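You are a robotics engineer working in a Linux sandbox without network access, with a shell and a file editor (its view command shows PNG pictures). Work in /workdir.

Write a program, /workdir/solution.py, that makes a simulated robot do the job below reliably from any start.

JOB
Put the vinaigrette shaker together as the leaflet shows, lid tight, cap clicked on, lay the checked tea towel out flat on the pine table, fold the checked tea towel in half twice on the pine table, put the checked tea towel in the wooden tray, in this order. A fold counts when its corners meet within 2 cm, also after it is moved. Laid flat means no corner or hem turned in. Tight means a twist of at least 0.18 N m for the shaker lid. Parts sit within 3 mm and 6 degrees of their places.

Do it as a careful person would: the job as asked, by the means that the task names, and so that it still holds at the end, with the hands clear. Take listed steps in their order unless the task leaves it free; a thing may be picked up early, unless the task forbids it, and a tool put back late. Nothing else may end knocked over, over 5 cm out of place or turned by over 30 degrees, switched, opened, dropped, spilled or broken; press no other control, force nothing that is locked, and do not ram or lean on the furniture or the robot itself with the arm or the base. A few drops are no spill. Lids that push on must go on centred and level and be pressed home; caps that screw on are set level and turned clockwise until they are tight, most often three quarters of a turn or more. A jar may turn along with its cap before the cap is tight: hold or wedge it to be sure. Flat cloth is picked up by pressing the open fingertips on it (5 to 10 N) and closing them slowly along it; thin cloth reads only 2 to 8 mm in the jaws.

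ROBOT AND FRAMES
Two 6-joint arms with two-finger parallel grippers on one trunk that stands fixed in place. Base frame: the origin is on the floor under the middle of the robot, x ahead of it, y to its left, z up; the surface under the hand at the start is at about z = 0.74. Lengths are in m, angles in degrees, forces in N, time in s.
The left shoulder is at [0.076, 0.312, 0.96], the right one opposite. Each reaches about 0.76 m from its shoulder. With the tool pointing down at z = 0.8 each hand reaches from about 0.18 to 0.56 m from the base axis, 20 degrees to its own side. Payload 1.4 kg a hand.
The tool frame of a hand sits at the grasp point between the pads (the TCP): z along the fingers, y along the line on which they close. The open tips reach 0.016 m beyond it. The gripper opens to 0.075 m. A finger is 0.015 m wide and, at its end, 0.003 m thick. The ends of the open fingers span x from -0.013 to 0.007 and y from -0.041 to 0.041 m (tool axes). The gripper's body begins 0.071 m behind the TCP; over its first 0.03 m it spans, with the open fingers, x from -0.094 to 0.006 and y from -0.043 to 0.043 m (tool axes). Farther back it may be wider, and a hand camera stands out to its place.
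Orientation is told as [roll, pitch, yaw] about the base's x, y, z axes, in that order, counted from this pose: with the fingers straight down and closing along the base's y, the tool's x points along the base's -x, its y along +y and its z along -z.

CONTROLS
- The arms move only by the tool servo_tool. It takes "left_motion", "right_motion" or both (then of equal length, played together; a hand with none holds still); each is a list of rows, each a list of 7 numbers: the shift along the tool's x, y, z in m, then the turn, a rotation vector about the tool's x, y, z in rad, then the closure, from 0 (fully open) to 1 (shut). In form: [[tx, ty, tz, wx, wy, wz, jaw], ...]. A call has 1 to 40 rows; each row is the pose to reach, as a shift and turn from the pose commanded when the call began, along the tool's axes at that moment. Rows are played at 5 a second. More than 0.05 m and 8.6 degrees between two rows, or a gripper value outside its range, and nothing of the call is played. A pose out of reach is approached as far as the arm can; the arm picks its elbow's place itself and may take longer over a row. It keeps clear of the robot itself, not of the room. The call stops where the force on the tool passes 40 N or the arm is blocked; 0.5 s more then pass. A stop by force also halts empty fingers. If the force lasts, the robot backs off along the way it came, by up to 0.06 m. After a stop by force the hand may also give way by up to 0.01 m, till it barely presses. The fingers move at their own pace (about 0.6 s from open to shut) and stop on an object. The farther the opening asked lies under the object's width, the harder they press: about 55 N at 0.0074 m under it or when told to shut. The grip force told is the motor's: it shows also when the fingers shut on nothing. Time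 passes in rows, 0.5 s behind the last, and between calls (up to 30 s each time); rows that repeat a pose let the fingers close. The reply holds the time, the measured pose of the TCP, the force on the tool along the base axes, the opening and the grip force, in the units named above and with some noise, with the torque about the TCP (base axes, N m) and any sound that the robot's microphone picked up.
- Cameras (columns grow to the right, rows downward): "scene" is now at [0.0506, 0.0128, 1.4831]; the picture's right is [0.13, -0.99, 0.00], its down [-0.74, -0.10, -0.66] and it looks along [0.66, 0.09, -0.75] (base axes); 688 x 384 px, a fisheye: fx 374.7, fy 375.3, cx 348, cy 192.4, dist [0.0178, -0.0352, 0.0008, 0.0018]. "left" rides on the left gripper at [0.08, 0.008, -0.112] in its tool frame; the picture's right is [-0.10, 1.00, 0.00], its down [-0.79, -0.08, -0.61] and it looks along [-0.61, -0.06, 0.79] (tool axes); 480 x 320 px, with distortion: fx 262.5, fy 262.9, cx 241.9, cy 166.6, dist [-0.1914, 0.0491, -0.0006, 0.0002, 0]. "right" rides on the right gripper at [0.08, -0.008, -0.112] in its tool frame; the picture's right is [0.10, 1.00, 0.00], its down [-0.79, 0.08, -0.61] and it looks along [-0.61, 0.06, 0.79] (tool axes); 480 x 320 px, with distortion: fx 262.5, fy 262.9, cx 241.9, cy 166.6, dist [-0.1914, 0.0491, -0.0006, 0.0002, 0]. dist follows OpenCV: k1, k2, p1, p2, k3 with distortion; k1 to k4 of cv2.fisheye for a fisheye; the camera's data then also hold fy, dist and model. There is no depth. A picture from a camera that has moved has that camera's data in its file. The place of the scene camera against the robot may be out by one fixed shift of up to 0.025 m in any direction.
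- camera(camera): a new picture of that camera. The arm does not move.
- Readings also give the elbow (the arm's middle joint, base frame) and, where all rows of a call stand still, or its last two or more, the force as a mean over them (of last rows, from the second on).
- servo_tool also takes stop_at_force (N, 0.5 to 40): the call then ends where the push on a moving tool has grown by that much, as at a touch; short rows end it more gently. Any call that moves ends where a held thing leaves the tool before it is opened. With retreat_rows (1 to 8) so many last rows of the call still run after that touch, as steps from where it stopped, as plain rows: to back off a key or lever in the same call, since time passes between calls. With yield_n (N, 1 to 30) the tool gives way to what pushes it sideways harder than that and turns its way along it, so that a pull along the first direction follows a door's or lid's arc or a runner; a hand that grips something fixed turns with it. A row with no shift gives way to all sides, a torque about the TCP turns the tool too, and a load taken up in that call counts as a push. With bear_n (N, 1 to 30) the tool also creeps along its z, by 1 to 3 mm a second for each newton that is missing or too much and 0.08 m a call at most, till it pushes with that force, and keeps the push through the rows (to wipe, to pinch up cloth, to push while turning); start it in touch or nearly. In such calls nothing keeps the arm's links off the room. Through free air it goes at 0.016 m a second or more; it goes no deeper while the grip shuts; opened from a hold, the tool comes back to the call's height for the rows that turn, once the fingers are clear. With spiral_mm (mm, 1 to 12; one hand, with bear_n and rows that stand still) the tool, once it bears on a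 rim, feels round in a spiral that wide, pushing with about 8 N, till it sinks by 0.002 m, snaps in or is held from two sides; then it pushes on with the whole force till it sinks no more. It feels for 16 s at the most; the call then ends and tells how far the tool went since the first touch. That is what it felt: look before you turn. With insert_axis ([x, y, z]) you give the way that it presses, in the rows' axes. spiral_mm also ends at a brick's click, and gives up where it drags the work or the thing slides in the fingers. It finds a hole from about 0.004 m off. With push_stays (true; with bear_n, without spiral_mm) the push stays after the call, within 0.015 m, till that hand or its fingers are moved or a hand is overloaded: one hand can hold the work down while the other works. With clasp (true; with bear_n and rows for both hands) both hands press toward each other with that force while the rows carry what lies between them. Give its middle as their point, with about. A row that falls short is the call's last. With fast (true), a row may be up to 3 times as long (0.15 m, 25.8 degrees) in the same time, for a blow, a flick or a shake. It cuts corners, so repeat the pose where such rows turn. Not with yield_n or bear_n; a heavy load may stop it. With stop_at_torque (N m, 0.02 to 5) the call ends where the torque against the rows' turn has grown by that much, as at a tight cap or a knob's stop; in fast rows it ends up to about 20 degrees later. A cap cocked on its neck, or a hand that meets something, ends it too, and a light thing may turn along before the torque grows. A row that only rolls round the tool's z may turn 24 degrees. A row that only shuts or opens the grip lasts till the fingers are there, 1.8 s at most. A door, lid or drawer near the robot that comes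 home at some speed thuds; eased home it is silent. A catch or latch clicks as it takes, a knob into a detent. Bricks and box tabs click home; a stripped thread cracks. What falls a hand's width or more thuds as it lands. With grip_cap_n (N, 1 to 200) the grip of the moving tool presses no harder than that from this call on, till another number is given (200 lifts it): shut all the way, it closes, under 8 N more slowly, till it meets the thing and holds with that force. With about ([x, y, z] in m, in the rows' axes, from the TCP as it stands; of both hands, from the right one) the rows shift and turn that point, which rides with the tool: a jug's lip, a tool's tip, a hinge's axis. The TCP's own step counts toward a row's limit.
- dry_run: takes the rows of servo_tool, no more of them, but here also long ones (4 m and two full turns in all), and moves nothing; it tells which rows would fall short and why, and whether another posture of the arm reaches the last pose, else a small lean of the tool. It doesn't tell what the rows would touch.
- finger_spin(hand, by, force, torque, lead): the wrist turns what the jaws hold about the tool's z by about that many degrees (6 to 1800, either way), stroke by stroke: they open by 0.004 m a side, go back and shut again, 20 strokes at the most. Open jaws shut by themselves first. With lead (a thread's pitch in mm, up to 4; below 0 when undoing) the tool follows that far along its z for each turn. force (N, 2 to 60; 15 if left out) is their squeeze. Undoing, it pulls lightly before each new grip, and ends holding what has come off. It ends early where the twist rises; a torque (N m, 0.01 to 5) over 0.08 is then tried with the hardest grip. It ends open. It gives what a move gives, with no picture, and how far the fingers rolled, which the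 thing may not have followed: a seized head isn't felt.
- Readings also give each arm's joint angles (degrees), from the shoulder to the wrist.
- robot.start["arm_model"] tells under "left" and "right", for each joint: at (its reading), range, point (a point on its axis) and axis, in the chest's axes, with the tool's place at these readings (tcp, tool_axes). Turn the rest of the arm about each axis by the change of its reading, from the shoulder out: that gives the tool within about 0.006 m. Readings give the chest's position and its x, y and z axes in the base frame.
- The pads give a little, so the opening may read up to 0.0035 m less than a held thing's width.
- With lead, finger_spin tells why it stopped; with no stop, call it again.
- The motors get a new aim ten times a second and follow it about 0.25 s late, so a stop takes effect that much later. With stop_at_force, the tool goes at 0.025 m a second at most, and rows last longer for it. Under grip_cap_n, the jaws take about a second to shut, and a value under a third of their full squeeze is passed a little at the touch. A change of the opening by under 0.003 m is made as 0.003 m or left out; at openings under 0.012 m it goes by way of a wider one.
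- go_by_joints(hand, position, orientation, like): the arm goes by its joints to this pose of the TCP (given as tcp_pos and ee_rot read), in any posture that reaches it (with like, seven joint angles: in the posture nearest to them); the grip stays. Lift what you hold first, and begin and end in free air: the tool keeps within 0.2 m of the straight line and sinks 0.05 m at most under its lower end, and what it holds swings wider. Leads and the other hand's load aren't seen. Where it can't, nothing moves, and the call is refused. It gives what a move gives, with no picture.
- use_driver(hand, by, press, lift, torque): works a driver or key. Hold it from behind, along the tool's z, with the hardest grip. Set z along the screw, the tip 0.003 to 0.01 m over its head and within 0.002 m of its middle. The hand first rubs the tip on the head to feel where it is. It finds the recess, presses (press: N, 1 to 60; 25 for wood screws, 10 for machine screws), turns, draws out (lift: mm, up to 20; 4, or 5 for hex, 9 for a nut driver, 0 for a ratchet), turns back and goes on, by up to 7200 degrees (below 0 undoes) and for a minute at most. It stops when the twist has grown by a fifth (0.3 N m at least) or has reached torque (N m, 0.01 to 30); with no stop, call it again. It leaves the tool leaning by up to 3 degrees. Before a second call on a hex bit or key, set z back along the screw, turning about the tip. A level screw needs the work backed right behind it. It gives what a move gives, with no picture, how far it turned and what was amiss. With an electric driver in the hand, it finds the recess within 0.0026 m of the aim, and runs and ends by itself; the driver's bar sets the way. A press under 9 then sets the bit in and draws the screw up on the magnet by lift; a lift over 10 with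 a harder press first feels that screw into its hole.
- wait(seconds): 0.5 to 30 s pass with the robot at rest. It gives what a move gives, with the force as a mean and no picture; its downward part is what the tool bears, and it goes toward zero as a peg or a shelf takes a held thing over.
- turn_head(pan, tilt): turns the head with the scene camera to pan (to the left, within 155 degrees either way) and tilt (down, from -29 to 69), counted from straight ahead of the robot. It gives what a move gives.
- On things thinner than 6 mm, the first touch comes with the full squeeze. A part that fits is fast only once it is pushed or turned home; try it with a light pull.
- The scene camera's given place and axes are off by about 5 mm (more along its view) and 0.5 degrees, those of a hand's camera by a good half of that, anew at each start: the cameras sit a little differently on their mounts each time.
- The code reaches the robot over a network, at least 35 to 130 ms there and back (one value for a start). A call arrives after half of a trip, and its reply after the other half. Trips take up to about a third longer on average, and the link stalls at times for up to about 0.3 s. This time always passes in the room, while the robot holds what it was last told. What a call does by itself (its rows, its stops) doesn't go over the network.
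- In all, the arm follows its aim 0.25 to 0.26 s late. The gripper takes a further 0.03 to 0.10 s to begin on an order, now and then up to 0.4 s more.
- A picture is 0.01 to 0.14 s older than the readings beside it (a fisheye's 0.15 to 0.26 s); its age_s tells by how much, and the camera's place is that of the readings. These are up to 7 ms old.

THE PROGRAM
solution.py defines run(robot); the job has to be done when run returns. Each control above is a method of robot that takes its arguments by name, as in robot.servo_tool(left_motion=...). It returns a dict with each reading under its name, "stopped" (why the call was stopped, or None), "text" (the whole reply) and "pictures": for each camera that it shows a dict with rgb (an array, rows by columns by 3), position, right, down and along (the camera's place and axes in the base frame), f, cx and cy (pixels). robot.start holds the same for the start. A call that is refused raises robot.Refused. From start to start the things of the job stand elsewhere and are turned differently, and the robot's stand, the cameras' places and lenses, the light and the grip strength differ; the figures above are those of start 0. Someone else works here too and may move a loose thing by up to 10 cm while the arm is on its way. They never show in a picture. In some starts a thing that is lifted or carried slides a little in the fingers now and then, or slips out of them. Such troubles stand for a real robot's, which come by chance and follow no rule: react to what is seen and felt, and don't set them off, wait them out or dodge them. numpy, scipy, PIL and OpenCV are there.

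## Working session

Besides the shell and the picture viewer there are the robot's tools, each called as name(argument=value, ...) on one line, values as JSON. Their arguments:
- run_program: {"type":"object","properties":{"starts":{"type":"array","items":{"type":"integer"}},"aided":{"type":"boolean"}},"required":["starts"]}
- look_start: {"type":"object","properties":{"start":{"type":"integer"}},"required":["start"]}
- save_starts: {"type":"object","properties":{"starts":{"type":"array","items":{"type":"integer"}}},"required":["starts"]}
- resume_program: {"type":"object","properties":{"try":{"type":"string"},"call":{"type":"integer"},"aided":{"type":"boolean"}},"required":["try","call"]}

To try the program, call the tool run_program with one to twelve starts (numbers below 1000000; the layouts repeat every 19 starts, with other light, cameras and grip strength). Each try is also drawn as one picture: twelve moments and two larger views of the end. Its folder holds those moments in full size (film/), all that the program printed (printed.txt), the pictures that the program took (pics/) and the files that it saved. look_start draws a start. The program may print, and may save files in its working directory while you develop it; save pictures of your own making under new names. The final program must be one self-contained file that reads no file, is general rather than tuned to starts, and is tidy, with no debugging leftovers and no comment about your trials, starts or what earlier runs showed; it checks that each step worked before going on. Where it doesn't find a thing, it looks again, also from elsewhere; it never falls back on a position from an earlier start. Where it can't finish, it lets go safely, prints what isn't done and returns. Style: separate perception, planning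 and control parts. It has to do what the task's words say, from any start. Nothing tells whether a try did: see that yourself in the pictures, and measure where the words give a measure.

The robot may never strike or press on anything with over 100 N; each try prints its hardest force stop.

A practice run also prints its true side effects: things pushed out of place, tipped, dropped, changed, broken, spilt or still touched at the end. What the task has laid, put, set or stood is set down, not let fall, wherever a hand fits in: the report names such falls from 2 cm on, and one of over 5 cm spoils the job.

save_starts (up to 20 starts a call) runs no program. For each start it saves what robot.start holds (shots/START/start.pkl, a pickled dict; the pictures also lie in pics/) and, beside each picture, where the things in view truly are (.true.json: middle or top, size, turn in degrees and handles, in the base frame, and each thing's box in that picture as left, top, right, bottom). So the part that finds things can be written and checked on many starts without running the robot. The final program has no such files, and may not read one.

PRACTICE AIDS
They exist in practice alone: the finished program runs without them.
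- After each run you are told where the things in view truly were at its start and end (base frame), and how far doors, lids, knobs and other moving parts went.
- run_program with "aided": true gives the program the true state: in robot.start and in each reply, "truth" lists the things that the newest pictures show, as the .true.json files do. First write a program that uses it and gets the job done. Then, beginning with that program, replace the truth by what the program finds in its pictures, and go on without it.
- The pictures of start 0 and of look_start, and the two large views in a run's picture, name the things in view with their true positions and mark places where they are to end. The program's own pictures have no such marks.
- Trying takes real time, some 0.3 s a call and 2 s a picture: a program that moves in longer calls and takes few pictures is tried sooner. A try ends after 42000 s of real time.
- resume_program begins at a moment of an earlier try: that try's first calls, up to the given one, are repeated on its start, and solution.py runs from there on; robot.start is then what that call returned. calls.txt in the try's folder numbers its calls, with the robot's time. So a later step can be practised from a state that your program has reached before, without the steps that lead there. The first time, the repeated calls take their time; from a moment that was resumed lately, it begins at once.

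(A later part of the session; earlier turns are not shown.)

View /workdir/view/a.png

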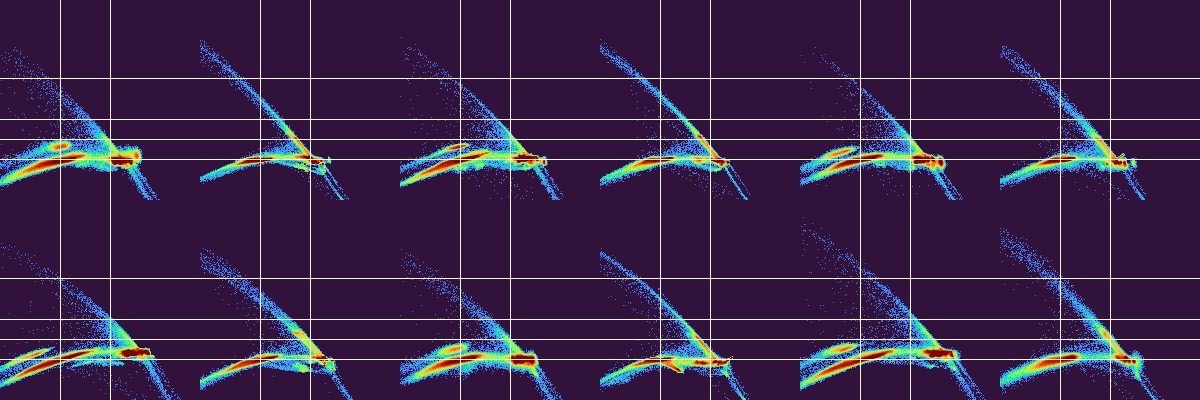

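```bash
cd /workdir/dev; python3 - <<'E'
from ed import *
sub('20_view.py','''        self.pale = np.clip(self.blue / 0.8, 0, 1)
''','''        self.pale = np.clip(self.blue / 0.8, 0, 1)
        self.red = 0.33 * self.blue - self.green
        self.cloth = (self.blue - self.green) / 0.42
''')
open('src/23_layout.py','w').write('''

def largest_piece(mask, weight=None):
    labels, count = ndimage.label(mask)
    if not count:
        return mask
    return labels == 1 + np.argmax(ndimage.sum(mask if weight is None else weight, labels, range(1, count + 1)))


def convex_hull(mask):
    hull = np.zeros(mask.shape, np.uint8)
    if mask.any():
        cv2.fillConvexPoly(hull, cv2.convexHull(cv2.findNonZero(mask.astype(np.uint8))), 1)
    return hull > 0


def towel_mask(view, grid, white_ground, z=TABLE + 0.003):
    """The cells that the towel covers. Over `white_ground` only its red tells it from the rest."""
    colours, reach = Colours(view), round(0.016 / grid.cell)
    lit = view.from_above((colours.brightness > 0.2).astype(np.float32), grid, z) > 0.9
    cloth, red = (view.from_above(cue, grid, z) for cue in (colours.cloth, colours.red))
    checks = lit & (cloth > 0.55) & (red > 0.075)
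    body = grown(grown(checks, reach), -reach)
    body = largest_piece(grown(grown(body, -1), 1))
    mask = body | lit & (cloth > 0.55) & (red > -0.06) & grown(body, 2 * reach) & ~white_ground
    return ndimage.binary_fill_holes(largest_piece(grown(grown(mask, -1), 1), body))


TRAY_SIZE, TRAY_HEIGHT, TRAY_FLOOR = (0.305, 0.235), 0.03, 0.005


def find_tray(view):
    """The tray, which is redder than the pine and has a dark rim, or None."""
    colours, z = Colours(view), TABLE + TRAY_HEIGHT - 0.008
    redder = colours.red - 0.13 * np.minimum(colours.blue, 0)
    wood = (colours.cloth < 0.55) & (colours.brightness > 0.15)
    tray = view.from_above((wood & ((redder > 0.032) | (colours.brightness < 0.55))).astype(np.float32), WORKTOP, z)
    tray[tray.shape[0] * 3 // 4:] = 0
    score, slab = best_rectangle(tray, 1 - tray, WORKTOP, TRAY_SIZE, range(-90, 90, 2))
    return slab if score > 0.75 else None


class Layout:
    """What stays put on the table, as maps on the WORKTOP grid."""

    def __init__(self, view, board, tray):
        self.board, self.tray = board, tray
        colours, points = Colours(view), WORKTOP.points(TABLE)
        cloth = view.from_above(colours.cloth, WORKTOP)
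        lit = view.from_above(colours.brightness, WORKTOP) > 0.35
        pine = grown(grown(lit & (cloth < 0.45), -3), 3)
        rows = pine[(points[:, 0, 0] > 0.2) & (points[:, 0, 0] < 0.6)].mean(0) > 0.15
        self.table = convex_hull(np.tile(rows, (len(points), 1)))
        on_board = board.distance(points) < 0.008
        towel = towel_mask(view, WORKTOP, on_board | (points[..., 0] > 0.6))
        paper = grown(grown(lit & (cloth > 0.7) & self.table & (points[..., 0] > 0.56) & ~grown(towel, 1), -9), 9)
        self.leaflet = convex_hull(largest_piece(paper)) if paper.sum() > 300 else points[..., 0] > 0.62
        self.leaflet = convex_hull(self.leaflet | np.roll(self.leaflet, 2, 0) & (points[..., 0] > 0.6))
        self.heights = np.maximum.reduce([
            BOARD_HEIGHT * (board.distance(points) < 0),
            TRAY_HEIGHT * (abs(tray.distance(points) + 0.003) < 0.008),
            np.minimum(3.2 * WORKTOP.cell * ndimage.distance_transform_edt(self.leaflet) + 0.03, 0.27) * self.leaflet])

    @staticmethod
    def on(grid, image):
        """A WORKTOP map, resampled for another grid."""
        cells = WORKTOP.cells(grid.points(0))
        return ndimage.map_coordinates(image.astype(np.float32), np.moveaxis(cells, -1, 0), order=0, mode="nearest")

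    def towel(self, view, grid):
        white = (self.board.distance(grid.points(0)) < 0.004) | (self.on(grid, grown(self.leaflet, 1) | ~self.table) > 0)
        return towel_mask(view, grid, white)
''')
cut('24_parts.py','def strainer_scores','def cap_scores','''def around(image, radius):
    """An image shifted so that each cell holds what lies at that radius, in twelve directions."""
    return np.array([ndimage.shift(image, -radius * heading(angle)[:2], order=1) for angle in range(0, 360, 30)])


def lightness(shots, z):
    return np.log(cv2.GaussianBlur(agreed(shots, "light", z, doubt=0.01), (0, 0), 0.8) + 0.1)


def strainer_scores(shots):
    """Its top is a pale disc whose middle the holes make darker."""
    for z in (TABLE + 0.014, TABLE + 0.021):
        light, pale = lightness(shots, z), agreed(shots, "light", z, lambda shot: shot.colours.pale)
        rim = np.sort(around(light, 9), axis=0)[:6].mean(0)
        yield np.minimum(rim - blurred(light, 6), 0.25) * 5 * blurred(pale, 11) ** 2, z - 0.007, UP


''')
cut('24_parts.py','def cap_scores','def bottle_scores','''def cap_scores(shots):
    """Its top is a pale disc that is lighter than what lies round it, on every side."""
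    for z in (TABLE + 0.017, TABLE + 0.024):
        light, pale = lightness(shots, z), agreed(shots, "light", z, lambda shot: shot.colours.pale)
        steps = np.sort(np.clip(around(light, 4.5) - around(light, 9), -0.3, 0.2), axis=0)
        yield steps[:6].mean(0) * 8 * blurred(pale, 5) ** 2, z - 0.0085, UP


''')
sub('24_parts.py','image=None, grid=SHELF):','image=None, doubt=0.5):')
sub('24_parts.py','cue, grid, z) for shot in shots]','cue, SHELF, z) for shot in shots]')
sub('24_parts.py','in layers) + 0.5)','in layers) + doubt)')
cut('24_parts.py','def find_part',None,'''def find_part(kind, shots, board, taken):
    """Searches the views for a part, outside the cells `taken`. Returns it, or None."""
    layers = list(SCORES[kind](shots))
    scores = np.where(taken, -1, [layer[0] for layer in layers])
    best = (0.0, None)
    for _ in range(3):
        layer, *cell = np.unravel_index(scores.argmax(), scores.shape)
        score, (_, z, axis) = scores.max(), layers[layer]
        if score < max(0.15, best[0]):
            break
        for way in [axis] if axis[2] else [axis, -axis]:
            part, support = fit_resting(part_at(kind, vec(SHELF.place(cell), z), way), shots, board)
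            trace("find", kind.name, score, support, part.middle, part.tilt)  #DBG
            if support > 0.3 and min(score, 1) * support > best[0]:
                best = (min(score, 1) * support, part)
        scores[:, norm(SHELF.points(0)[..., :2] - SHELF.place(cell)) < kind.radius] = -1
    return best[1]


def find_parts(kinds, views, layout, known=()):
    """The parts of these kinds that the views show, as {kind: part}. The first view is an overview."""
    shots = [Cues(view, layout.board) for view in views]
    taken = layout.on(SHELF, grown(layout.leaflet | ~layout.table, 6)) > 0
    taken |= layout.towel(views[0], SHELF) | (layout.tray.distance(SHELF.points(0)) < 0)
    for part in known:
        taken |= grown(part.footprint(SHELF), 4)
    found = {}
    for kind in SCORES:
        part = kind in kinds and find_part(kind, shots, layout.board, taken)
        if part:
            found[kind] = part
            taken |= grown(part.footprint(SHELF), 4)
    return found
''')
E
cat > p5.py <<'E'
from data import *
import time
KS=dict(zip(NAMES,(BOTTLE,STRAINER,LID,CAP)))
ims=[]
for s,board,V,arms in datasets([int(a) for a in sys.argv[1:]]):
    t0=time.time(); tray=find_tray(V[0]); T=V[0].truth; t=T['wooden tray']
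    lay=Layout(V[0],board,tray); F=find_parts(list(KS.values()),V[:12],lay)
    g=vec(board.centre-T['prep board']['centre'][:2],0)
    o=f"{s} tray {((tray.centre-t['centre'][:2])*1000).round()} {wrap(tray.yaw-t['yaw']-90,180):.0f}"
    im=V[0].from_above(V[0].rgb,WORKTOP).copy()
    for m,c in ((lay.table,(0,255,0)),(lay.leaflet,(255,0,255)),(lay.towel(V[0],WORKTOP),(0,255,255)),(tray.distance(WORKTOP.points(0))<0,(255,255,0))): im[m&~grown(m,-1)]=c
    for n,k in KS.items():
        if k not in F: o+=f' | {k.name} MISSING'; continue
        p=F[k]; o+=f" | {k.name[:3]} {((p.middle-g-T[n]['centre'])*1000).round()} {p.tilt:.0f}/{T[n]['tilt']}"+(f" {wrap(bearing(p.axis)-T[n]['yaw']+90):.0f}" if p.tilt>60 else '')
        m=p.footprint(WORKTOP); im[m&~grown(m,-1)]=(0,0,255)
    print(o.replace('.','').replace('  ',' '),round(time.time()-t0)); ims.append(im[::-1,::-1])
open('/tmp/lines.txt','w').write('\n'.join(LOG['lines']))
show(ims,4,1)
E
python3 p5.py
```

```text
19 tray [-11 11] 1 | bot [ 2 0 -1] 0/0 | strainer MISSING | lid [ 1 0 -0] 0/0 | cap [ 1 -1 -1] 16/23 4
20 tray [ 3 -7] 6 | bot [ 0 1 -1] 0/0 | strainer MISSING | lid [-0 1 -0] 0/0 | cap [0 0 0] 0/0 3
21 tray [-1 4] 2 | bottle MISSING | str [ 0 -1 -1] 0/0 | lid [0 2 0] 0/0 | cap [ 0 -1 0] 0/0 3
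22 tray [-6 12] 0 | bot [ 2 0 -1] 0/0 | str [ 0 -1 -1] 0/0 | lid [1 1 0] 0/0 | cap [-0 -0 0] 0/0 3
23 tray [-9 12] 0 | bottle MISSING | str [ 1 -0 -1] 0/0 | lid [ 1 1 -0] 0/0 | cap [ 1 -1 0] 0/0 3
24 tray [-8 9] 1 | bottle MISSING | str [ 1 -1 -1] 0/0 | lid [ 2 2 -0] 10/11 | cap [ 0 -0 0] 0/0 3
25 tray [-1 8] 0 | bottle MISSING | str [-1 -0 -1] 0/0 | lid [ 1 0 -0] 0/0 | cap MISSING 3
26 tray [-7 5] 0 | bot [ 2 0 -1] 0/0 | str [ 0 -1 -1] 0/0 | lid [ 1 1 -0] 0/0 | cap [ 1 -1 -2] 12/20 3
27 tray [-4 10] -1 | bottle MISSING | str [ 0 -2 -1] 0/0 | lid [ 1 2 -1] 12/13 | cap [-0 -0 0] 0/0 3
28 tray [0 9] 0 | bot [ 0 0 -1] 0/0 | str [-1 -2 -1] 0/0 | lid [ 0 1 -1] 12/13 | cap [-0 -0 0] 0/0 3
29 tray [-4 13] 0 | bot [ 2 0 -1] 0/0 | strainer MISSING | lid [-0 1 0] 0/0 | cap [1 0 0] 0/0 3
30 tray [-1 13] -1 | bot [ 2 0 -1] 0/0 | strainer MISSING | lid [ 2 1 -0] 0/0 | cap [ 0 -0 0] 0/0 3
31 tray [-4 7] 1 | bottle MISSING | str [ 0 -3 -1] 0/0 | lid [ 1 2 -0] 0/0 | cap [-0 -2 -3] 8/21 3Traceback (most recent call last):
  File "/workdir/dev/p5.py", line 7, in <module>
    lay=Layout(V[0],board,tray); F=find_parts(list(KS.values()),V[:12],lay)
  File "/tmp/sol_dev.py", line 589, in __init__
    TRAY_HEIGHT * (abs(tray.distance(points) + 0.003) < 0.008),
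                       ^^^^^^^^^^^^^
AttributeError: 'NoneType' object has no attribute 'distance'
```

```bash
cd /workdir/dev; python3 p5.py 19 21 25 30 23 20 27 31 >/dev/null; grep -E "strainer|bottle|cap" /tmp/lines.txt | cut -c5- | head -50
```

```text
find strainer 0.1528 0.1993 [0.457 0.247 0.755] 29.73
find bottle 0.6199 0.6951 [0.38  0.208 0.806] 0.0002081
find bottle 0.4361 0.6951 [0.38  0.208 0.806] 0.0002076
find cap 1.011 0.8232 [0.278 0.158 0.752] 15.62
find strainer 0.3009 0.6921 [0.362 0.339 0.753] 0.0001682
find strainer 0.2476 0.1303 [0.349 0.313 0.754] 1.032e-05
find bottle 0.4699 0.06627 [0.497 0.588 0.799] 2.932e-05
find bottle 0.4061 0.08025 [0.423 0.608 0.799] 1.471e-05
find bottle 0.4004 0.07101 [0.452 0.612 0.799] 4.055e-05
find cap 1.004 0.8312 [0.331 0.214 0.755] 5.727e-06
find strainer 0.5679 0.6534 [0.453 0.317 0.753] 0.0001293
find bottle 0.2691 0.1695 [0.524 0.087 0.799] 0.0001034
find bottle 0.2607 0.07268 [ 0.33  -0.072  0.799] 0.0001151
find bottle 0.2531 0.2469 [0.45  0.124 0.803] 9.813
find cap 0.5391 0.2308 [0.252 0.347 0.75 ] 11.78
find cap 0.4617 0.2556 [0.252 0.342 0.753] 23.05
find cap 0.4485 0.2269 [0.41  0.323 0.755] 1.204e-05
find strainer 0.1626 0.1779 [0.314 0.168 0.754] 22.14
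find bottle 0.5913 0.5916 [0.381 0.197 0.806] 0.0001724
find bottle 0.4545 0.5899 [0.381 0.197 0.806] 0.0001729
find bottle 0.4016 0.401 [0.385 0.201 0.806] 8.493e-05
find cap 1.324 0.7125 [0.301 0.159 0.755] 1.841e-05
find strainer 0.3176 0.566 [0.386 0.314 0.753] 7.654e-05
find bottle 0.2851 0.1118 [0.443 0.517 0.799] 2.2e-05
find bottle 0.238 0.1089 [ 0.347 -0.13   0.799] 3.415e-05
find bottle 0.2267 0.126 [0.564 0.178 0.799] 0.0001206
find cap 1.331 0.7962 [0.298 0.163 0.755] 1.609e-05
find bottle 0.6729 0.6603 [0.393 0.078 0.799] 0.0003356
find bottle 0.5548 0.06965 [0.574 0.538 0.799] 3.85e-05
find bottle 0.5 0.1006 [0.68  0.509 0.799] 1.139e-05
find cap 0.973 0.9048 [0.211 0.137 0.748] 1.387e-05
find strainer 0.223 0.6599 [0.454 0.274 0.753] 0.0001435
find bottle 0.5425 0.0678 [0.648 0.523 0.799] 9.993e-06
find bottle 0.5367 0.05797 [0.204 0.516 0.799] 8.914e-06
find bottle 0.5272 0.104 [0.601 0.515 0.799] 1.014e-05
find cap 0.7098 0.7431 [0.248 0.075 0.748] 1.783e-05
find strainer 0.642 0.6364 [0.447 0.3   0.753] 9.242e-05
find bottle 0.3241 0.06757 [0.421 0.539 0.799] 3.01e-05
find bottle 0.2763 0.1247 [0.5   0.036 0.799] 7.003e-05
find bottle 0.2649 0.1197 [ 0.301 -0.038  0.799] 0.000142
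find cap 1.212 0.7338 [0.344 0.155 0.75 ] 7.807
```

View /workdir/view/a.png

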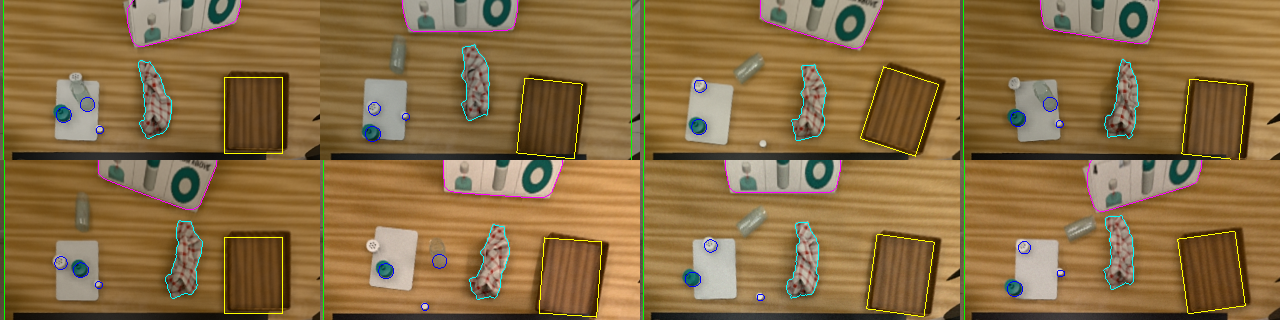

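```bash
cd /workdir/dev; python3 - <<'E'
from ed import *
cut('24_parts.py','class Cues:','def outline_of','''class Cues:
    """Images of a view in which the parts stand out, each with a mask of where it tells nothing."""

    def __init__(self, view, layout):
        colours = Colours(view)
        self.view, self.white = view, np.clip(colours.cloth * 1.25, 0, 1)
        red, green = colours.image[..., 0], colours.image[..., 1]
        teal = np.clip((green - red) / (green + red + 25) * 2, 0, 1)
        robot = grown(grown(colours.dark & (teal < 0.2), -5), 8)
        ground = view.on_level(np.indices(red.shape[::-1])[:, ::4, ::4].T, TABLE + 0.004)
        on_board = cv2.resize(layout.board.distance(ground), red.shape[::-1]) < 0
        cluttered = cv2.resize(layout.at(ground, ~layout.bare), red.shape[::-1]) > 0.1
        tint = -colours.red - np.median(-colours.red[on_board]) if on_board.any() else 0
        glass = np.where(on_board, tint / 0.08, colours.cloth / 0.45) * (teal < 0.3)
        light = green / colours.pine
        self.images = {"teal": teal, "light": light * 3, "hole": -np.log(light + 0.05), "glass": np.clip(glass, -0.3, 1.3)}
        self.blind = dict.fromkeys(self.images, robot)
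        self.blind["glass"] = robot | cluttered | grown(on_board, 5) & ~grown(on_board, -5)

    def level(self, image, z):
        return self.view.from_above(image.astype(np.float32), SHELF, z)

    def weight(self, cue, z, reach=0):
        """How much the cue counts in each cell of a level: more where the camera is near."""
        seen = grown(self.level(~self.blind[cue], z) > 0.95, -reach)
        return seen * np.minimum(0.3 / norm(SHELF.points(z) - self.view.pose.p), 1)


''')
cut('24_parts.py','def agreed','SCORES = ','''def around(image, radius):
    """What lies at this radius from each cell, in twelve directions."""
    shifts = (np.c_[np.eye(2), radius * heading(angle)[:2]] for angle in range(0, 360, 30))
    return np.array([cv2.warpAffine(image, shift, image.shape[::-1]) for shift in shifts])


def agreed(shots, cue, z, score, reach=0):
    """The mean of the views' scores on a level, low where few of them see it."""
    weights = [shot.weight(cue, z, reach) for shot in shots]
    return sum(score(shot, z) * weight for shot, weight in zip(shots, weights)) / (sum(weights) + 0.25)


def lid_scores(shots):
    teal = agreed(shots, "teal", TABLE + 0.02, lambda shot, z: shot.level(shot.images["teal"], z))
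    yield blurred(teal, 14), TABLE + 0.024, UP


def strainer_scores(shots):
    """Its top is a white disc whose middle the holes make darker."""
    def score(shot, z):
        light, white = shot.level(shot.images["light"], z) + 0.1, shot.level(shot.white, z)
        rim = np.sort(around(light, 9), axis=0)[:6].mean(0)
        holes = np.clip(1 - blurred(light, 6) / (rim + 0.01), 0, 0.15) / 0.15
        return cv2.dilate(holes * blurred(white, 11) ** 4, disc(2))

    yield blurred(agreed(shots, "light", TABLE + 0.019, score, 8), 1), TABLE + 0.013, UP


def cap_scores(shots):
    """Its top is a white disc that is lighter than what lies round it, on every side."""
    def score(shot, z):
        light, white = np.log(shot.level(shot.images["light"], z) + 0.1), shot.level(shot.white, z)
        steps = np.sort(np.clip(around(light, 4.5) - around(light, 9), -0.2, 0.15), axis=0)
        return cv2.dilate(np.maximum(steps[:6].mean(0), 0) / 0.15 * blurred(white, 4) ** 2, disc(1))

    for z in (TABLE + 0.017, TABLE + 0.023):
        yield blurred(agreed(shots, "light", z, score, 6), 1), z - 0.0085, UP


def bottle_scores(shots):
    """Its glass tints what lies behind it: at three heights if it stands, in a strip if it lies."""
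    def glass(shot, z):
        return shot.level(np.clip(shot.images["glass"], 0, 1), z)

    low, middle, high = (agreed(shots, "glass", TABLE + height, glass) for height in (0.03, 0.06, 0.09))
    filled = np.minimum.reduce([blurred(layer, 12) for layer in (low, middle, high)])
    yield filled - 0.5 * blurred(middle, 30), TABLE + 0.063, UP
    offsets = (np.indices((81, 81)).transpose(1, 2, 0) - 40) * SHELF.cell
    for yaw in range(0, 180, 10):
        distance = Slab(np.zeros(2), yaw, (0.115, 0.052)).distance(offsets)
        inside, outside = distance < 0, (distance > 0.004) & (distance < 0.016)
        kernel = (inside / inside.sum() - 0.7 * outside / outside.sum()).astype(np.float32)
        yield cv2.filter2D(low.astype(np.float32), -1, kernel), TABLE + 0.028, heading(yaw)


''')
sub('24_parts.py','Cues(view, layout.board)','Cues(view, layout)')
sub('24_parts.py','''    taken = layout.on(SHELF, grown(layout.leaflet | ~layout.table, 6)) > 0
    taken |= layout.towel(views[0], SHELF) | (layout.tray.distance(SHELF.points(0)) < 0)
''','''    taken = layout.at(SHELF.points(0), grown(layout.leaflet | ~layout.table, 5) | ~layout.bare) > 0
''')
sub('24_parts.py',' The first view is an overview."""','"""')
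cut('23_layout.py','    @staticmethod\n    def on(',None,'''    @staticmethod
    def at(points, image):
        """The values of a WORKTOP map under these points."""
        cells = np.moveaxis(WORKTOP.cells(points), -1, 0)
        return ndimage.map_coordinates(image.astype(np.float32), cells, order=0, mode="nearest")

    def towel(self, view, grid):
        points = grid.points(0)
        white = (self.board.distance(points) < 0.004) | (self.at(points, grown(self.leaflet, 1) | ~self.table) > 0)
        return towel_mask(view, grid, white)
''')
sub('23_layout.py','''        self.heights = np''','''        self.bare = self.table & ~self.leaflet & ~grown(self.towel(view, WORKTOP), 1) & (tray.distance(points) > 0)
        self.bare[[0, -1]] = self.bare[:, [0, -1]] = False
        self.heights = np''')
cut('23_layout.py','def find_tray','class Layout','''def find_tray(view):
    """The tray, which is redder than the pine and whose walls are dark, or None."""
    colours, z = Colours(view), TABLE + TRAY_HEIGHT - 0.012
    redder = colours.red - 0.13 * np.minimum(colours.blue, 0)
    wood = (colours.cloth < 0.55) & (colours.brightness > 0.1)
    tray, dim = (view.from_above((wood & cue).astype(np.float32), WORKTOP, z)
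                 for cue in (redder > 0.032, colours.brightness < 0.6))
    tray = np.maximum(tray, dim * grown(grown(tray > 0.5, -2), 9))
    score, slab = best_rectangle(tray, 1 - tray, WORKTOP, TRAY_SIZE, range(-90, 90, 2))
    trace("tray", score)  #DBG
    return slab if score > 0.7 else None


''')
sub('20_view.py','''        pixels = np.asarray(pixels, float)
        matrix''','''        pixels = np.ascontiguousarray(pixels, float)
        matrix''')
E
python3 p5.py;  grep tray /tmp/lines.txt | cut -c10-13 | tr '\n' ' '
```

```text
19 tray [-7 11] 1 | bot [ 2 0 -1] 0/0 | str [-0 -0 -3] 15/22 | lid [ 1 0 -0] 0/0 | cap [ 1 -1 -1] 16/23 4
20 tray [ 3 -7] 6 | bot [ 0 1 -1] 0/0 | str [-2 -1 -0] 0/0 | lid [-0 1 -0] 0/0 | cap [0 0 0] 0/0 4
21 tray [3 4] 2 | bot [-2 -1 -3] 86/90 -179 | str [ 0 -1 -1] 0/0 | lid [0 2 0] 0/0 | cap [ 0 -1 0] 0/0 4
22 tray [-6 8] 0 | bot [ 2 0 -1] 0/0 | str [ 0 -1 -1] 0/0 | lid [1 1 0] 0/0 | cap [-0 -0 0] 0/0 4
23 tray [-5 12] 0 | bot [ 3 1 -2] 93/90 0 | str [ 1 -0 -1] 0/0 | lid [ 1 1 -0] 0/0 | cap [ 1 -1 0] 0/0 4
24 tray [-4 13] -1 | bot [ 3 -1 -2] 93/90 0 | str [ 1 -1 -1] 0/0 | lid [ 2 2 -0] 10/11 | cap [ 0 -0 0] 0/0 4
25 tray [-1 8] 0 | bot [-0 -0 -1] 91/90 -0 | str [-1 -0 -1] 0/0 | lid [ 1 0 -0] 0/0 | cap [ 2 -0 0] 0/0 4
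26 tray [-7 5] 0 | bot [ 2 -0 -1] 0/0 | str [ 0 -1 -1] 0/0 | lid [ 1 1 -0] 0/0 | cap [ 1 -1 -2] 11/20 4
27 tray [-4 -2] 1 | bot [-1 -3 -1] 92/90 2 | str [ 0 -2 -1] 0/0 | lid [ 1 2 -1] 12/13 | cap [-1 -0 0] 0/0 4
28 tray [ 0 13] 0 | bot [ 0 0 -1] 0/0 | str [-1 -2 -1] 0/0 | lid [ 0 1 -1] 12/13 | cap [-0 -0 0] 0/0 3
29 tray [0 9] 2 | bot [ 2 0 -1] 0/0 | str [ 0 2 -4] 2/17 | lid [-0 1 0] 0/0 | cap [1 0 0] 0/0 4
30 tray [-1 17] -1 | bot [ 2 -0 -1] 0/0 | str [ 1 -0 -5] 5/19 | lid [ 1 1 -0] 0/0 | cap [-0 -0 0] 0/0 4
31 tray [-4 7] 1 | bot [ 1 -1 -1] 86/90 177 | str [ 0 -2 -1] 0/0 | lid [ 1 2 -0] 0/0 | cap [-0 -2 -3] 8/21 4
32 tray [-1 22] -9 | bot [ 1 -1 -1] 0/0 | str [ 1 2 -4] 7/20 | lid [1 1 0] 0/0 | cap [ 0 -0 0] 0/0 3
33 tray [ 0 12] -4 | bot [ 2 0 -1] 0/0 | str [ 1 -1 -1] 0/0 | lid [1 1 0] 0/0 | cap [2 1 0] 0/0 3
34 tray [-5 12] -3 | bot [ 1 0 -1] 0/0 | str [-1 -2 -1] 0/0 | lid [ 1 1 -0] 0/0 | cap [ 0 -0 -0] 0/0 3
35 tray [ 1 16] -2 | bot [ 2 0 -1] 0/0 | str [-1 -2 -1] 0/0 | lid [ 1 0 -3] 6/10 | cap [ 0 -1 -0] 0/0 4
36 tray [-1 10] 0 | bot [ 1 -1 -2] 93/90 0 | str [-0 -1 -1] 0/0 | lid [ 1 1 -0] 0/0 | cap [ 0 -1 0] 0/0 4
37 tray [ 0 -4] -1 | bot [ 0 -0 -0] 0/0 | str [-1 -1 -0] 0/0 | lid [0 1 0] 0/0 | cap MISSING 3
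0.81 0.78 0.85 0.87 0.77 0.77 0.82 0.82 0.79 0.81 0.83 0.74 0.82 0.73 0.75 0.78 0.81 0.85 0.77 
```

```bash
cd /workdir/dev; cat > p6.py <<'E'
from data import *
ims=[]
for s,board,V,arms in datasets([20,32,30,35]):
    v=V[0]; c=Colours(v); t=v.truth['wooden tray']; G=Grid((0.12,0.58),(t['centre'][1]-0.2,t['centre'][1]+0.2),0.002)
    f=lambda a:v.from_above(a.astype(np.float32),G,TABLE+0.03)
    sl=Slab(vec(t['centre'][:2]),t['yaw']+90,TRAY_SIZE); m=sl.distance(G.points(0))<0
    a=np.clip(f(c.image)*170/c.pine,0,255).astype(np.uint8); a[(m&~grown(m,-1))&(np.indices(m.shape).sum(0)%8<2)]=(0,255,255)
    redder=c.red-0.13*np.minimum(c.blue,0); g=lambda x:np.clip(np.dstack([x]*3),0,255).astype(np.uint8)
    ims+=[a[::-1,::-1],g(f(redder)*2000+50)[::-1,::-1],g(f(c.image[...,1])*250/c.pine)[::-1,::-1]]
show(ims,6,1.1)
E
python3 p6.py
```

```text
(no output)
```

View /workdir/view/a.png

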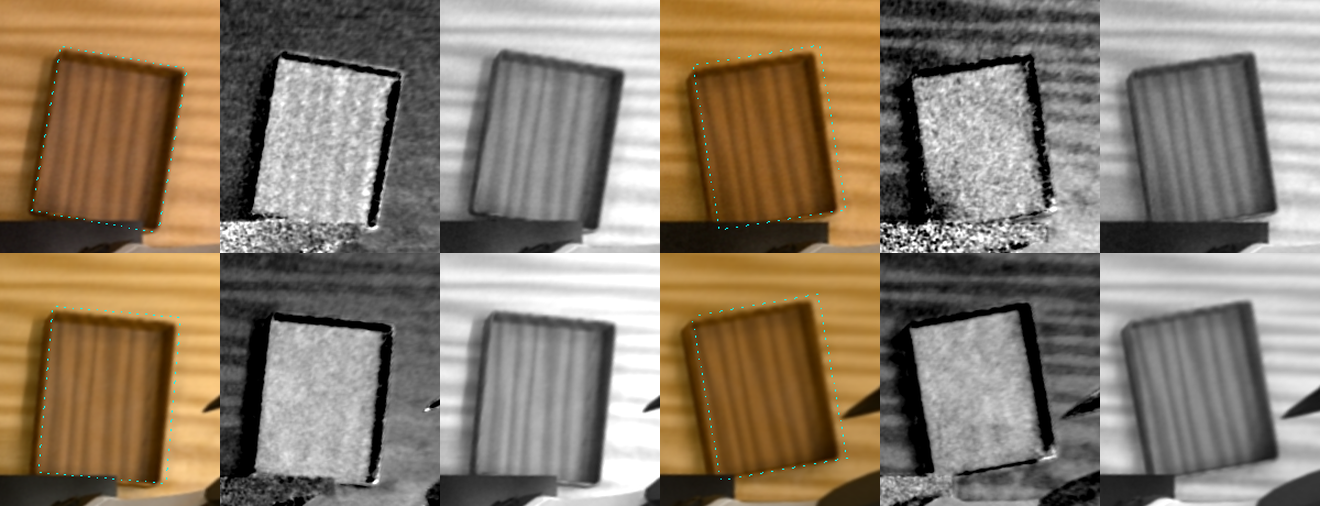

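```bash
cd /workdir/dev; python3 - <<'E'
from ed import *
cut('23_layout.py','TRAY_SIZE, TRAY_HEIGHT','class Layout','')
sub('20_view.py','''def fingertip_pixels''','''def find_tray(view):
    """The tray, which is darker and redder than the pine, roughly, or None."""
    colours, z = Colours(view), TABLE + TRAY_HEIGHT / 2
    wood, dark = (view.from_above(mask.astype(np.float32), WORKTOP, z) for mask in (colours.cloth < 0.55, colours.dark))
    redder = view.from_above((colours.red - 0.13 * np.minimum(colours.blue, 0) > 0.03).astype(np.float32), WORKTOP, z)
    dim = np.where(grown(dark > 0.5, -4), 0.5, np.clip(view.from_above(colours.dim, WORKTOP, z), 0, 1) * wood)
    score, tray = best_rectangle(dim * (0.5 + 0.5 * grown(grown(redder * wood > 0.5, -3), 10)), 1 - dim,
                                 WORKTOP, TRAY_SIZE, range(-90, 90, 2))
    trace("tray", score)  #DBG
    return tray if score > 0.6 else None


def fingertip_pixels''')
sub('20_view.py','''BOARD_SIZE, BOARD_HEIGHT = (0.24, 0.17), 0.007
''','''BOARD_SIZE, BOARD_HEIGHT = (0.24, 0.17), 0.007
TRAY_SIZE, TRAY_HEIGHT, TRAY_FLOOR = (0.305, 0.235), 0.03, 0.005
''')
sub('20_view.py','''        self.red = 0.33''','''        self.dim = (math.log(self.pine) + pine_green - logs[..., 1]) / 0.5
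        self.red = 0.33''')
open('src/22_calibration.py','w').write('''

@dataclass
class Shot:
    """A view for the calibration, with a cue for each slab that it is meant to show."""
    arm: object
    view: View
    cues: dict
    dark: np.ndarray
    tips: np.ndarray


class Calibration:
    """Fits the errors of the arms and cameras to pictures of the board and the tray.

    The unknowns are, for each arm, six joint offsets, its base's shift and its camera's shift
    and turn, then the scene camera's shift and turn, then each slab's shift and turn.
    """

    BOARD, TRAY = 0, 1
    HEIGHTS = (BOARD_HEIGHT, TRAY_HEIGHT)
    ARM_SPREAD = vec([0.6, 0.7, 0.6, 3.5, 1.5, 3], [15] * 3, [5] * 3, [0.3] * 3)
    SPREAD = vec(ARM_SPREAD, ARM_SPREAD, [14] * 3, [0.5] * 3, [40, 40, 5] * 2)

    def __init__(self, arms, board, tray):
        self.arms, self.first_slabs = arms, (board, tray)
        self.x = np.zeros(len(self.SPREAD))
        self.shots = []

    def errors(self, arm, x):
        return x[15 * self.arms.index(arm):][:9]

    def mount(self, arm, x):
        return corrected(arm.rated_mount, x[15 * self.arms.index(arm):][9:15])

    @staticmethod
    def scene_error(x):
        return x[30:36]

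    def slab(self, which, x):
        first, change = self.first_slabs[which], x[36 + 3 * which:]
        return replace(first, centre=first.centre + change[:2] / 1000, yaw=first.yaw + change[2])

    def camera(self, arm, view, x):
        if arm is None:
            return corrected(view.rated_pose, self.scene_error(x))
        return arm.chain.true_pose(view.q, self.errors(arm, x)).then(self.mount(arm, x))

    def add(self, arm, view, *slabs):
        colours = Colours(view)
        cues = {which: (colours.pale, colours.dim * (colours.cloth < 0.7))[which] for which in slabs}
        tips = fingertip_pixels(view, arm.rated_mount) if arm else None
        self.shots.append(Shot(arm, view, cues, grown(grown(colours.dark & (colours.cloth > 0.4), -1), 5), tips))

    def _outline(self, which, camera, x):
        """A slab's outline as a camera sees it: its foot on near sides, its top on far ones."""
        points, normals = self.slab(which, x).outline(0.006 + 0.004 * which, inset=0.016)
        near = ((camera.p[:2] - points) * normals).sum(1) > 0
        z = TABLE + np.where(near, 0.001, self.HEIGHTS[which] - 0.001)
        return np.c_[points, z], np.c_[-normals[:, 1], normals[:, 0], 0 * z]

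    def _edges(self, shot, which, reach):
        """The pixels where a picture shows the outline, with the outline's normals there."""
        camera = self.camera(shot.arm, shot.view, self.x)
        points, tangents = self._outline(which, camera, self.x)
        pixels = shot.view.project(points, camera)
        along = unit(shot.view.project(points + tangents * 0.002, camera) - pixels)
        normals = np.c_[-along[:, 1], along[:, 0]]
        offsets, falls = steepest_fall(shot.cues[which], pixels, normals, reach if shot.arm else min(reach, 8))
        found = pixels + normals * offsets[:, None]
        good = (falls > 0.35) & shot.view.shows(found, 4) & (sample(shot.dark.astype(np.float32), found) < 0.1)
        return shot, which, good, found[good], normals[good]

    def _misses(self, edges, x):
        shot, which, good, found, normals = edges
        camera = self.camera(shot.arm, shot.view, x)
        return ((shot.view.project(self._outline(which, camera, x)[0][good], camera) - found) * normals).sum(1)

    def _priors(self, x):
        """Everything is near its rated value, and straight ahead the tool is about where it is read."""
        terms = [x / self.SPREAD]
        for arm in self.arms:
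            mine = [shot for shot in self.shots if shot.arm is arm]
            ahead = Pose(at_height(arm.chain.base + heading(0) * 0.3, 0.85), FINGERS_DOWN)
            terms.append((arm.chain.true_pose(arm.chain.inverse(ahead), self.errors(arm, x)).p - ahead.p) / 0.004)
            tips = np.nanmedian([shot.tips for shot in mine], axis=0)
            misses = mine[0].view.project(FINGER_ENDS, self.mount(arm, x)) - tips
            terms.append(np.nan_to_num(misses).ravel() / 0.4)
        return np.concatenate(terms)

    def solve(self, reaches, slabs):
        """Refines the fit on these slabs, seeking edges within each reach (pixels) in turn."""
        for reach in reaches:
            edges = [self._edges(shot, which, reach) for shot in self.shots for which in shot.cues if which in slabs]

            def misses(x):
                return np.concatenate([self._misses(edge, x) * (1 if edge[0].arm else 3) for edge in edges])

            self.x = robust_fit(misses, self._priors, self.x, self.SPREAD, max(reach / 5, 0.8), weight=0.3)

    def support(self, arm):
        """For each outline in the pictures of an arm (None: the scene camera), the points that fit."""
        return [int((abs(self._misses(self._edges(shot, which, 4), self.x)) < 1.5).sum())
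                for shot in self.shots if shot.arm is arm for which in shot.cues]
''')
cut('50_job.py','def board_viewpoints',None,'''def viewpoints(arm, places):
    """Poses at (x, y, z, yaw), with the yaw kept within the wrist's range."""
    poses = []
    for *point, yaw in places:
        out = arm.outward(vec(point))
        poses.append(reaching(arm, vec(point), out + np.clip(wrap(yaw - out), -100, 100)))
    return poses


def board_viewpoints(arm, board):
    """Poses, high over the parts, from which a hand's camera sees the board in varied ways."""
    x, y = board.centre
    if arm.side > 0:
        return viewpoints(arm, [(0.24, y + 0.02, 0.94, 0), (x - 0.02, y + 0.09, 0.94, -80), (0.44, y - 0.02, 0.95, -110),
                                (x - 0.02, y - 0.09, 0.94, 75), (0.26, y - 0.17, 0.97, 40), (0.40, y - 0.2, 0.96, 70)])
    return viewpoints(arm, [(0.23, y - 0.17, 0.96, 25), (0.26, y - 0.24, 0.94, 65), (0.36, y - 0.20, 0.95, 95),
                            (0.42, y - 0.27, 0.93, 125), (0.34, y - 0.36, 0.98, 90)])


def tray_viewpoints(arm, tray):
    x, y = tray.centre
    return viewpoints(arm, [(x + 0.02, y - 0.02, 0.95, 40), (x + 0.09, y, 0.96, -10), (x, y - 0.03, 0.95, -95)])


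def calibrate(rig):
    """Calibrates arms and cameras. Returns the table's layout and the views of the board."""
    park(rig)
    rig.call("turn_head", pan=0, tilt=58)
    overview = rig.look()
    board, tray = find_board(overview), find_tray(overview)
    if board is None or tray is None:
        raise Trouble("the board or the tray is not to be seen")
    fit = Calibration(rig.arms, board, tray)
    fit.add(None, overview, fit.BOARD, fit.TRAY)
    tours = {rig.right: [(pose, fit.TRAY) for pose in tray_viewpoints(rig.right, tray)], rig.left: []}
    for arm, tour in tours.items():
        for pose, slab in tour + [(pose, fit.BOARD) for pose in board_viewpoints(arm, board)]:
            rig.follow({arm: [pose]}, hold=3)
            fit.add(arm, rig.look(arm), slab)
        park(rig, arm)
    fit.solve((40, 25, 12, 6), [fit.BOARD])
    fit.solve((16, 10, 6, 3, 3), [fit.BOARD, fit.TRAY])
    trace("calibrated", fit.x.round(1), [fit.support(arm) for arm in (None, *rig.arms)])  #DBG
    keep("fit", rig.arms, board, tray)  #DBG
    rig.scene_error = fit.scene_error(fit.x)
    for arm in rig.arms:
        arm.errors, arm.mount = fit.errors(arm, fit.x), fit.mount(arm, fit.x)
    for shot in fit.shots:
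        shot.view.pose = fit.camera(shot.arm, shot.view, fit.x)
    layout = Layout(overview, fit.slab(fit.BOARD, fit.x), fit.slab(fit.TRAY, fit.x))
    return layout, [shot.view for shot in fit.shots if fit.BOARD in shot.cues]
''')
sub('/workdir/dev/dbg.py',"('Scene', 'World')","('Scene', 'World', 'Layout')")
E
cat > p7.py <<'E'
from data import *
for s,board,V,arms in datasets():
    tray=find_tray(V[0]); t=V[0].truth['wooden tray']
    print(s,((tray.centre-t['centre'][:2])*1000).round(),round(wrap(tray.yaw-t['yaw']-90,180)),LOG['lines'][-1][-6:],end=' | ')
E
python3 p7.py
```

```text
19 [-3. -1.] 1 y 0.77 | 20 [  3. -11.] 2 0.7088 | 21 [ 7. -4.] 4 0.7766 | 22 [-2.  0.] 0 0.7698 | 23 [ 3. -4.] 0 0.7339 | 24 [-4.  1.] 1 0.7245 | 25 [ 7. -8.] 0 0.7123 | 26 [ 1. -7.] 2 0.7422 | 27 [40. 26.] 89 0.7129 | 28 [ 4. -3.] 0 0.8021 | 29 [ 0. -3.] 2 0.7708 | 30 [39. 29.] 89 0.7054 | 31 [ 4. -5.] -1 0.7323 | 32 [-1.  2.] -1 0.7643 | 33 [ 0. -4.] -2 0.7369 | 34 [-1. -4.] -1 0.7671 | 35 [1. 0.] 0 0.7556 | 36 [3. 2.] 0 0.7582 | 37 [ 4. -8.] -1 0.7176 | 
```

```bash
cd /workdir/dev; python3 - <<'E'
from ed import *
cut('20_view.py','def find_tray','def fingertip','''def find_tray(view):
    """The tray, which is darker and redder than the pine, roughly, or None."""
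    colours = Colours(view)
    wood, redder, dark, dim = (view.from_above(image.astype(np.float32), WORKTOP, TABLE + TRAY_HEIGHT / 2) for image in (
        colours.cloth < 0.55, colours.red - 0.13 * np.minimum(colours.blue, 0) > 0.032, colours.dark, colours.dim))
    tray = wood * (0.7 * np.clip(dim, 0, 1.6) + 0.5 * grown(grown(redder > 0.5, -2), 5))
    hidden = grown(grown(dark > 0.5, -3), 4)
    score, tray = best_rectangle(np.where(hidden, 0.8, tray), np.where(hidden, 0.6, 1 - tray), WORKTOP, TRAY_SIZE,
                                 range(-90, 90, 2))
    trace("tray", score)  #DBG
    return tray if score > 0.65 else None


''')
E
python3 p7.py
```

```text
19 [-3.  7.] 1  0.955 | 20 [ 3. -3.] 2 0.8478 | 21 [3. 4.] 0 0.9521 | 22 [-6.  8.] 0 0.9863 | 23 [-1.  4.] 0 0.8485 | 24 [-4.  5.] 1  0.871 | 25 [-1.  4.] 0 0.8597 | 26 [-3.  5.] 0 0.9064 | 27 [-4.  6.] -1 0.8544 | 28 [0. 5.] 0 0.9185 | 29 [0. 9.] 0 0.9282 | 30 [-1.  5.] -1  0.815 | 31 [-4.  7.] -1 0.9124 | 32 [-1.  6.] 1 0.8602 | 33 [0. 4.] -2 0.8156 | 34 [-5.  8.] -1 0.8957 | 35 [-3.  8.] -2  0.899 | 36 [3. 6.] 0 0.9424 | 37 [0. 4.] -1 0.8542 | 
```

```bash
cd /workdir/dev; python3 - <<'E'
from ed import *
cut('23_layout.py','        self.bare = self.table','        self.heights =','''        self.heap = towel_mask(view, WORKTOP, np.ones(WORKTOP.shape, bool))
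        self.bare = self.table & ~self.leaflet & (tray.distance(points) > 0)
        self.bare[[0, -1]] = self.bare[:, [0, -1]] = False
''')
sub('24_parts.py','layout.at(ground, ~layout.bare)','layout.at(ground, ~layout.bare | grown(layout.heap, 4))')
sub('24_parts.py','grown(layout.leaflet | ~layout.table, 5) | ~layout.bare)','grown(~layout.bare, 5) | layout.heap)')
E
cat > p8.py <<'E'
from data import *
KS=dict(zip(NAMES,(BOTTLE,STRAINER,LID,CAP)))
out=[]
for s,board,V,arms in datasets(range(29,38)):
    T=V[0].truth; t=T['wooden tray']; lay=Layout(V[0],board,Slab(vec(t['centre'][:2]),t['yaw']+90,TRAY_SIZE)); F=find_parts(list(KS.values()),V[:12],lay)
    out.append((s,lay,F,V))
pickle.dump(plain([(s,lay,{k.name:p.pose for k,p in F.items()},V) for s,lay,F,V in out]),open('/tmp/p8.pkl','wb'))
E
cat > p9.py <<'E'
from data import *
KS=dict(zip((NAMES[1],NAMES[2],NAMES[3],NAMES[0]),(STRAINER,LID,CAP,BOTTLE)))
ims=[]
for s,lay,F,V in unplain(pickle.load(open('/tmp/p8.pkl','rb'))):
    o=f'{s}'; g=vec(lay.board.centre-V[0].truth['prep board']['centre'][:2],0)
    for i,(n,k) in enumerate(KS.items()):
        vs=V[13+2*i:15+2*i]
        if len(vs)<2 or k.name not in F: o+=' | -'; continue
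        shots=[Cues(v,lay) for v in vs]; p,sup=fit_resting(Part(k,F[k.name]),shots,lay.board); t=vs[1].truth[n]
        o+=f" | {k.name[:3]} {((p.middle-g-t['centre'])*1000).round()} {p.tilt:.0f}/{t['tilt']} s{sup*100:.0f}"
        if s in (29,30,33,35,37,36):
            v=vs[s%2]; im,M=crop(v,p.middle,(0.075,0.085,0.055,0.15)[i],220)
            for cue,rings in k.contours:
                for q in outline_of(v,p.pose,rings)[1]: cv2.circle(im,tuple(((M@vec(q,1))*16).astype(int)),12,(255,0,0),-1,cv2.LINE_AA,4)
            ims.append((i,im))
    print(o.replace('.','').replace('  ',' '))
ims.sort(key=lambda a:a[0]); show([i for k,i in ims],6)
E
python3 p8.py; python3 p9.py
```

```text
29 | str [-1 1 -1] 13/17 s96 | lid [-0 0 0] 0/0 s58 | cap [-0 1 1] 0/0 s81 | bot [ 4 0 -1] 0/0 s91
30 | str [-0 -0 -1] 15/19 s92 | lid [1 1 0] 0/0 s61 | cap [-0 2 -3] 15/0 s80 | bot [ 2 1 -1] 0/0 s83
31 | str [ 0 1 -0] 0/0 s100 | lid [ 1 2 -0] 0/0 s58 | cap [-2 1 0] 23/21 s100 | -
32 | str [-0 0 -1] 14/20 s96 | lid [0 1 0] 0/0 s75 | cap [-1 -0 0] 0/0 s100 | bot [ 1 0 -1] 0/0 s91
33 | str [1 2 0] 0/0 s95 | lid [2 2 0] 0/0 s60 | cap [ 1 -1 1] 0/0 s76 | bot [ 7 1 -1] 0/0 s61
34 | str [-1 1 -0] 0/0 s97 | lid [0 1 0] 0/0 s54 | cap [-1 -0 1] 0/0 s100 | -
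35 | str [-0 2 -0] 0/0 s100 | lid [0 1 2] 0/10 s66 | cap [-0 1 0] 0/0 s93 | bot [ 2 0 -1] 0/0 s55
36 | str [ 0 2 -0] 0/0 s99 | lid [1 1 0] 0/0 s56 | cap [-0 1 0] 0/0 s91 | bot [ 2 2 -1] 86/90 s49
37 | str [ 1 2 -0] 0/0 s100 | lid [0 1 0] 0/0 s55 | cap [-0 -1 1] 0/0 s97 | bot [ 2 1 -1] 0/0 s86
```

View /workdir/view/a.png

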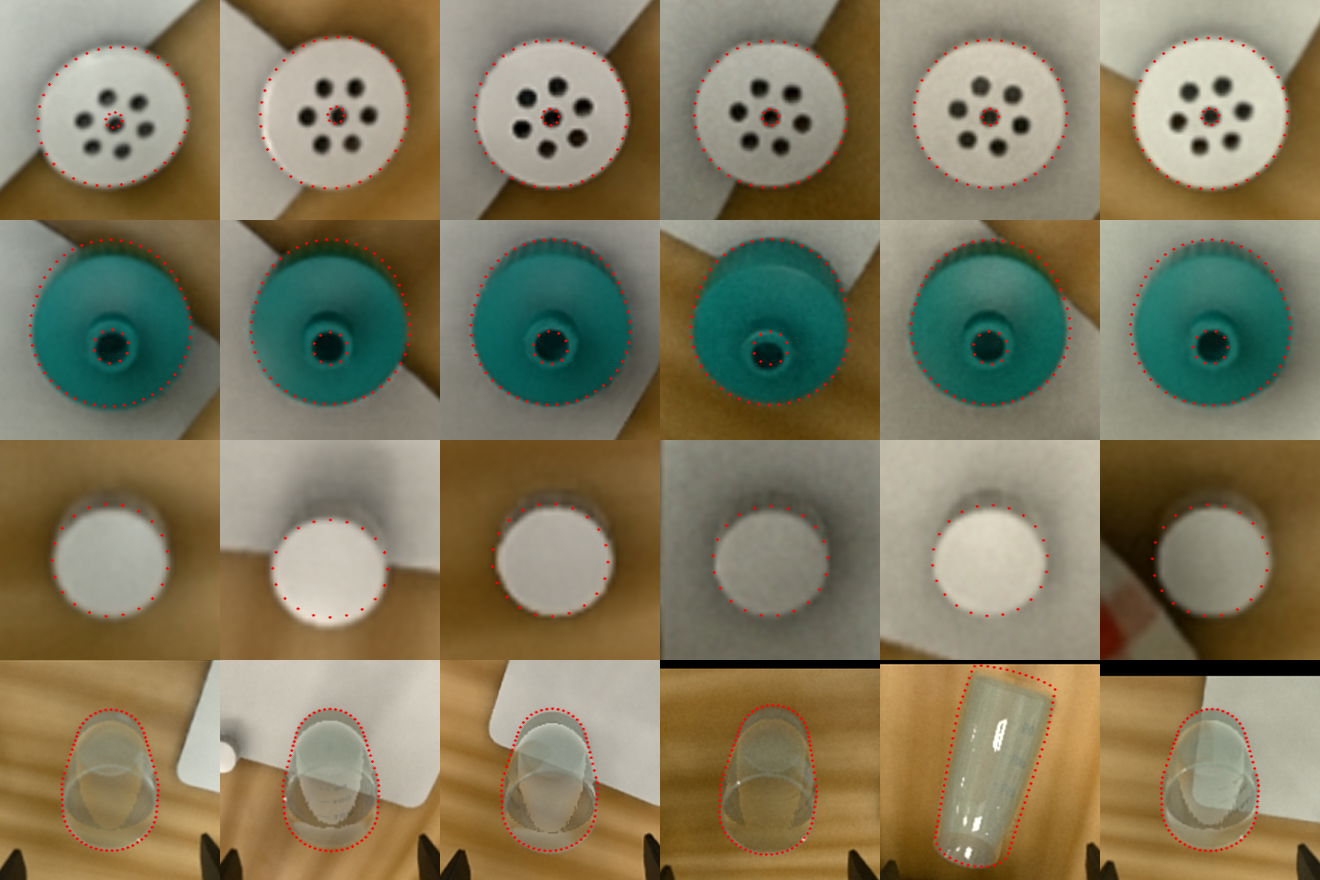

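```bash
cd /workdir/dev; cat > p10.py <<'E'
from data import *
ims=[]
for s,board,V,arms in datasets([21,23,24,25,27,36]):
    v=V[-1] if s<29 else V[-2]; t=v.truth[NAMES[0]]; g=vec(board.centre-v.truth['prep board']['centre'][:2],0)
    c=vec(t['centre'])+g; ax=heading(t['yaw']-90); ray=unit(c-v.pose.p); side=unit(np.cross(ax,ray))
    a,b=np.meshgrid(np.arange(-0.075,0.075,0.00035),np.arange(-0.04,0.04,0.00035))
    px=v.project(c+a[...,None]*ax+b[...,None]*side).astype(np.float32)
    im=cv2.remap(v.rgb,px[...,0],px[...,1],cv2.INTER_CUBIC); im=np.clip((im.astype(float)-im.mean((0,1)))*2.2+im.mean((0,1))*1.1,0,255).astype(np.uint8)
    for h in (-0.06,0.04,0.06):
        for r in (-0.028,-0.0245,-0.02,0.02,0.0245,0.028): cv2.circle(im,(int((h+0.075)/0.00035),int((r+0.04)/0.00035)),1,(255,0,0),-1)
    ims.append(im)
show(ims,3)
E
python3 p10.py
```

```text
(no output)
```

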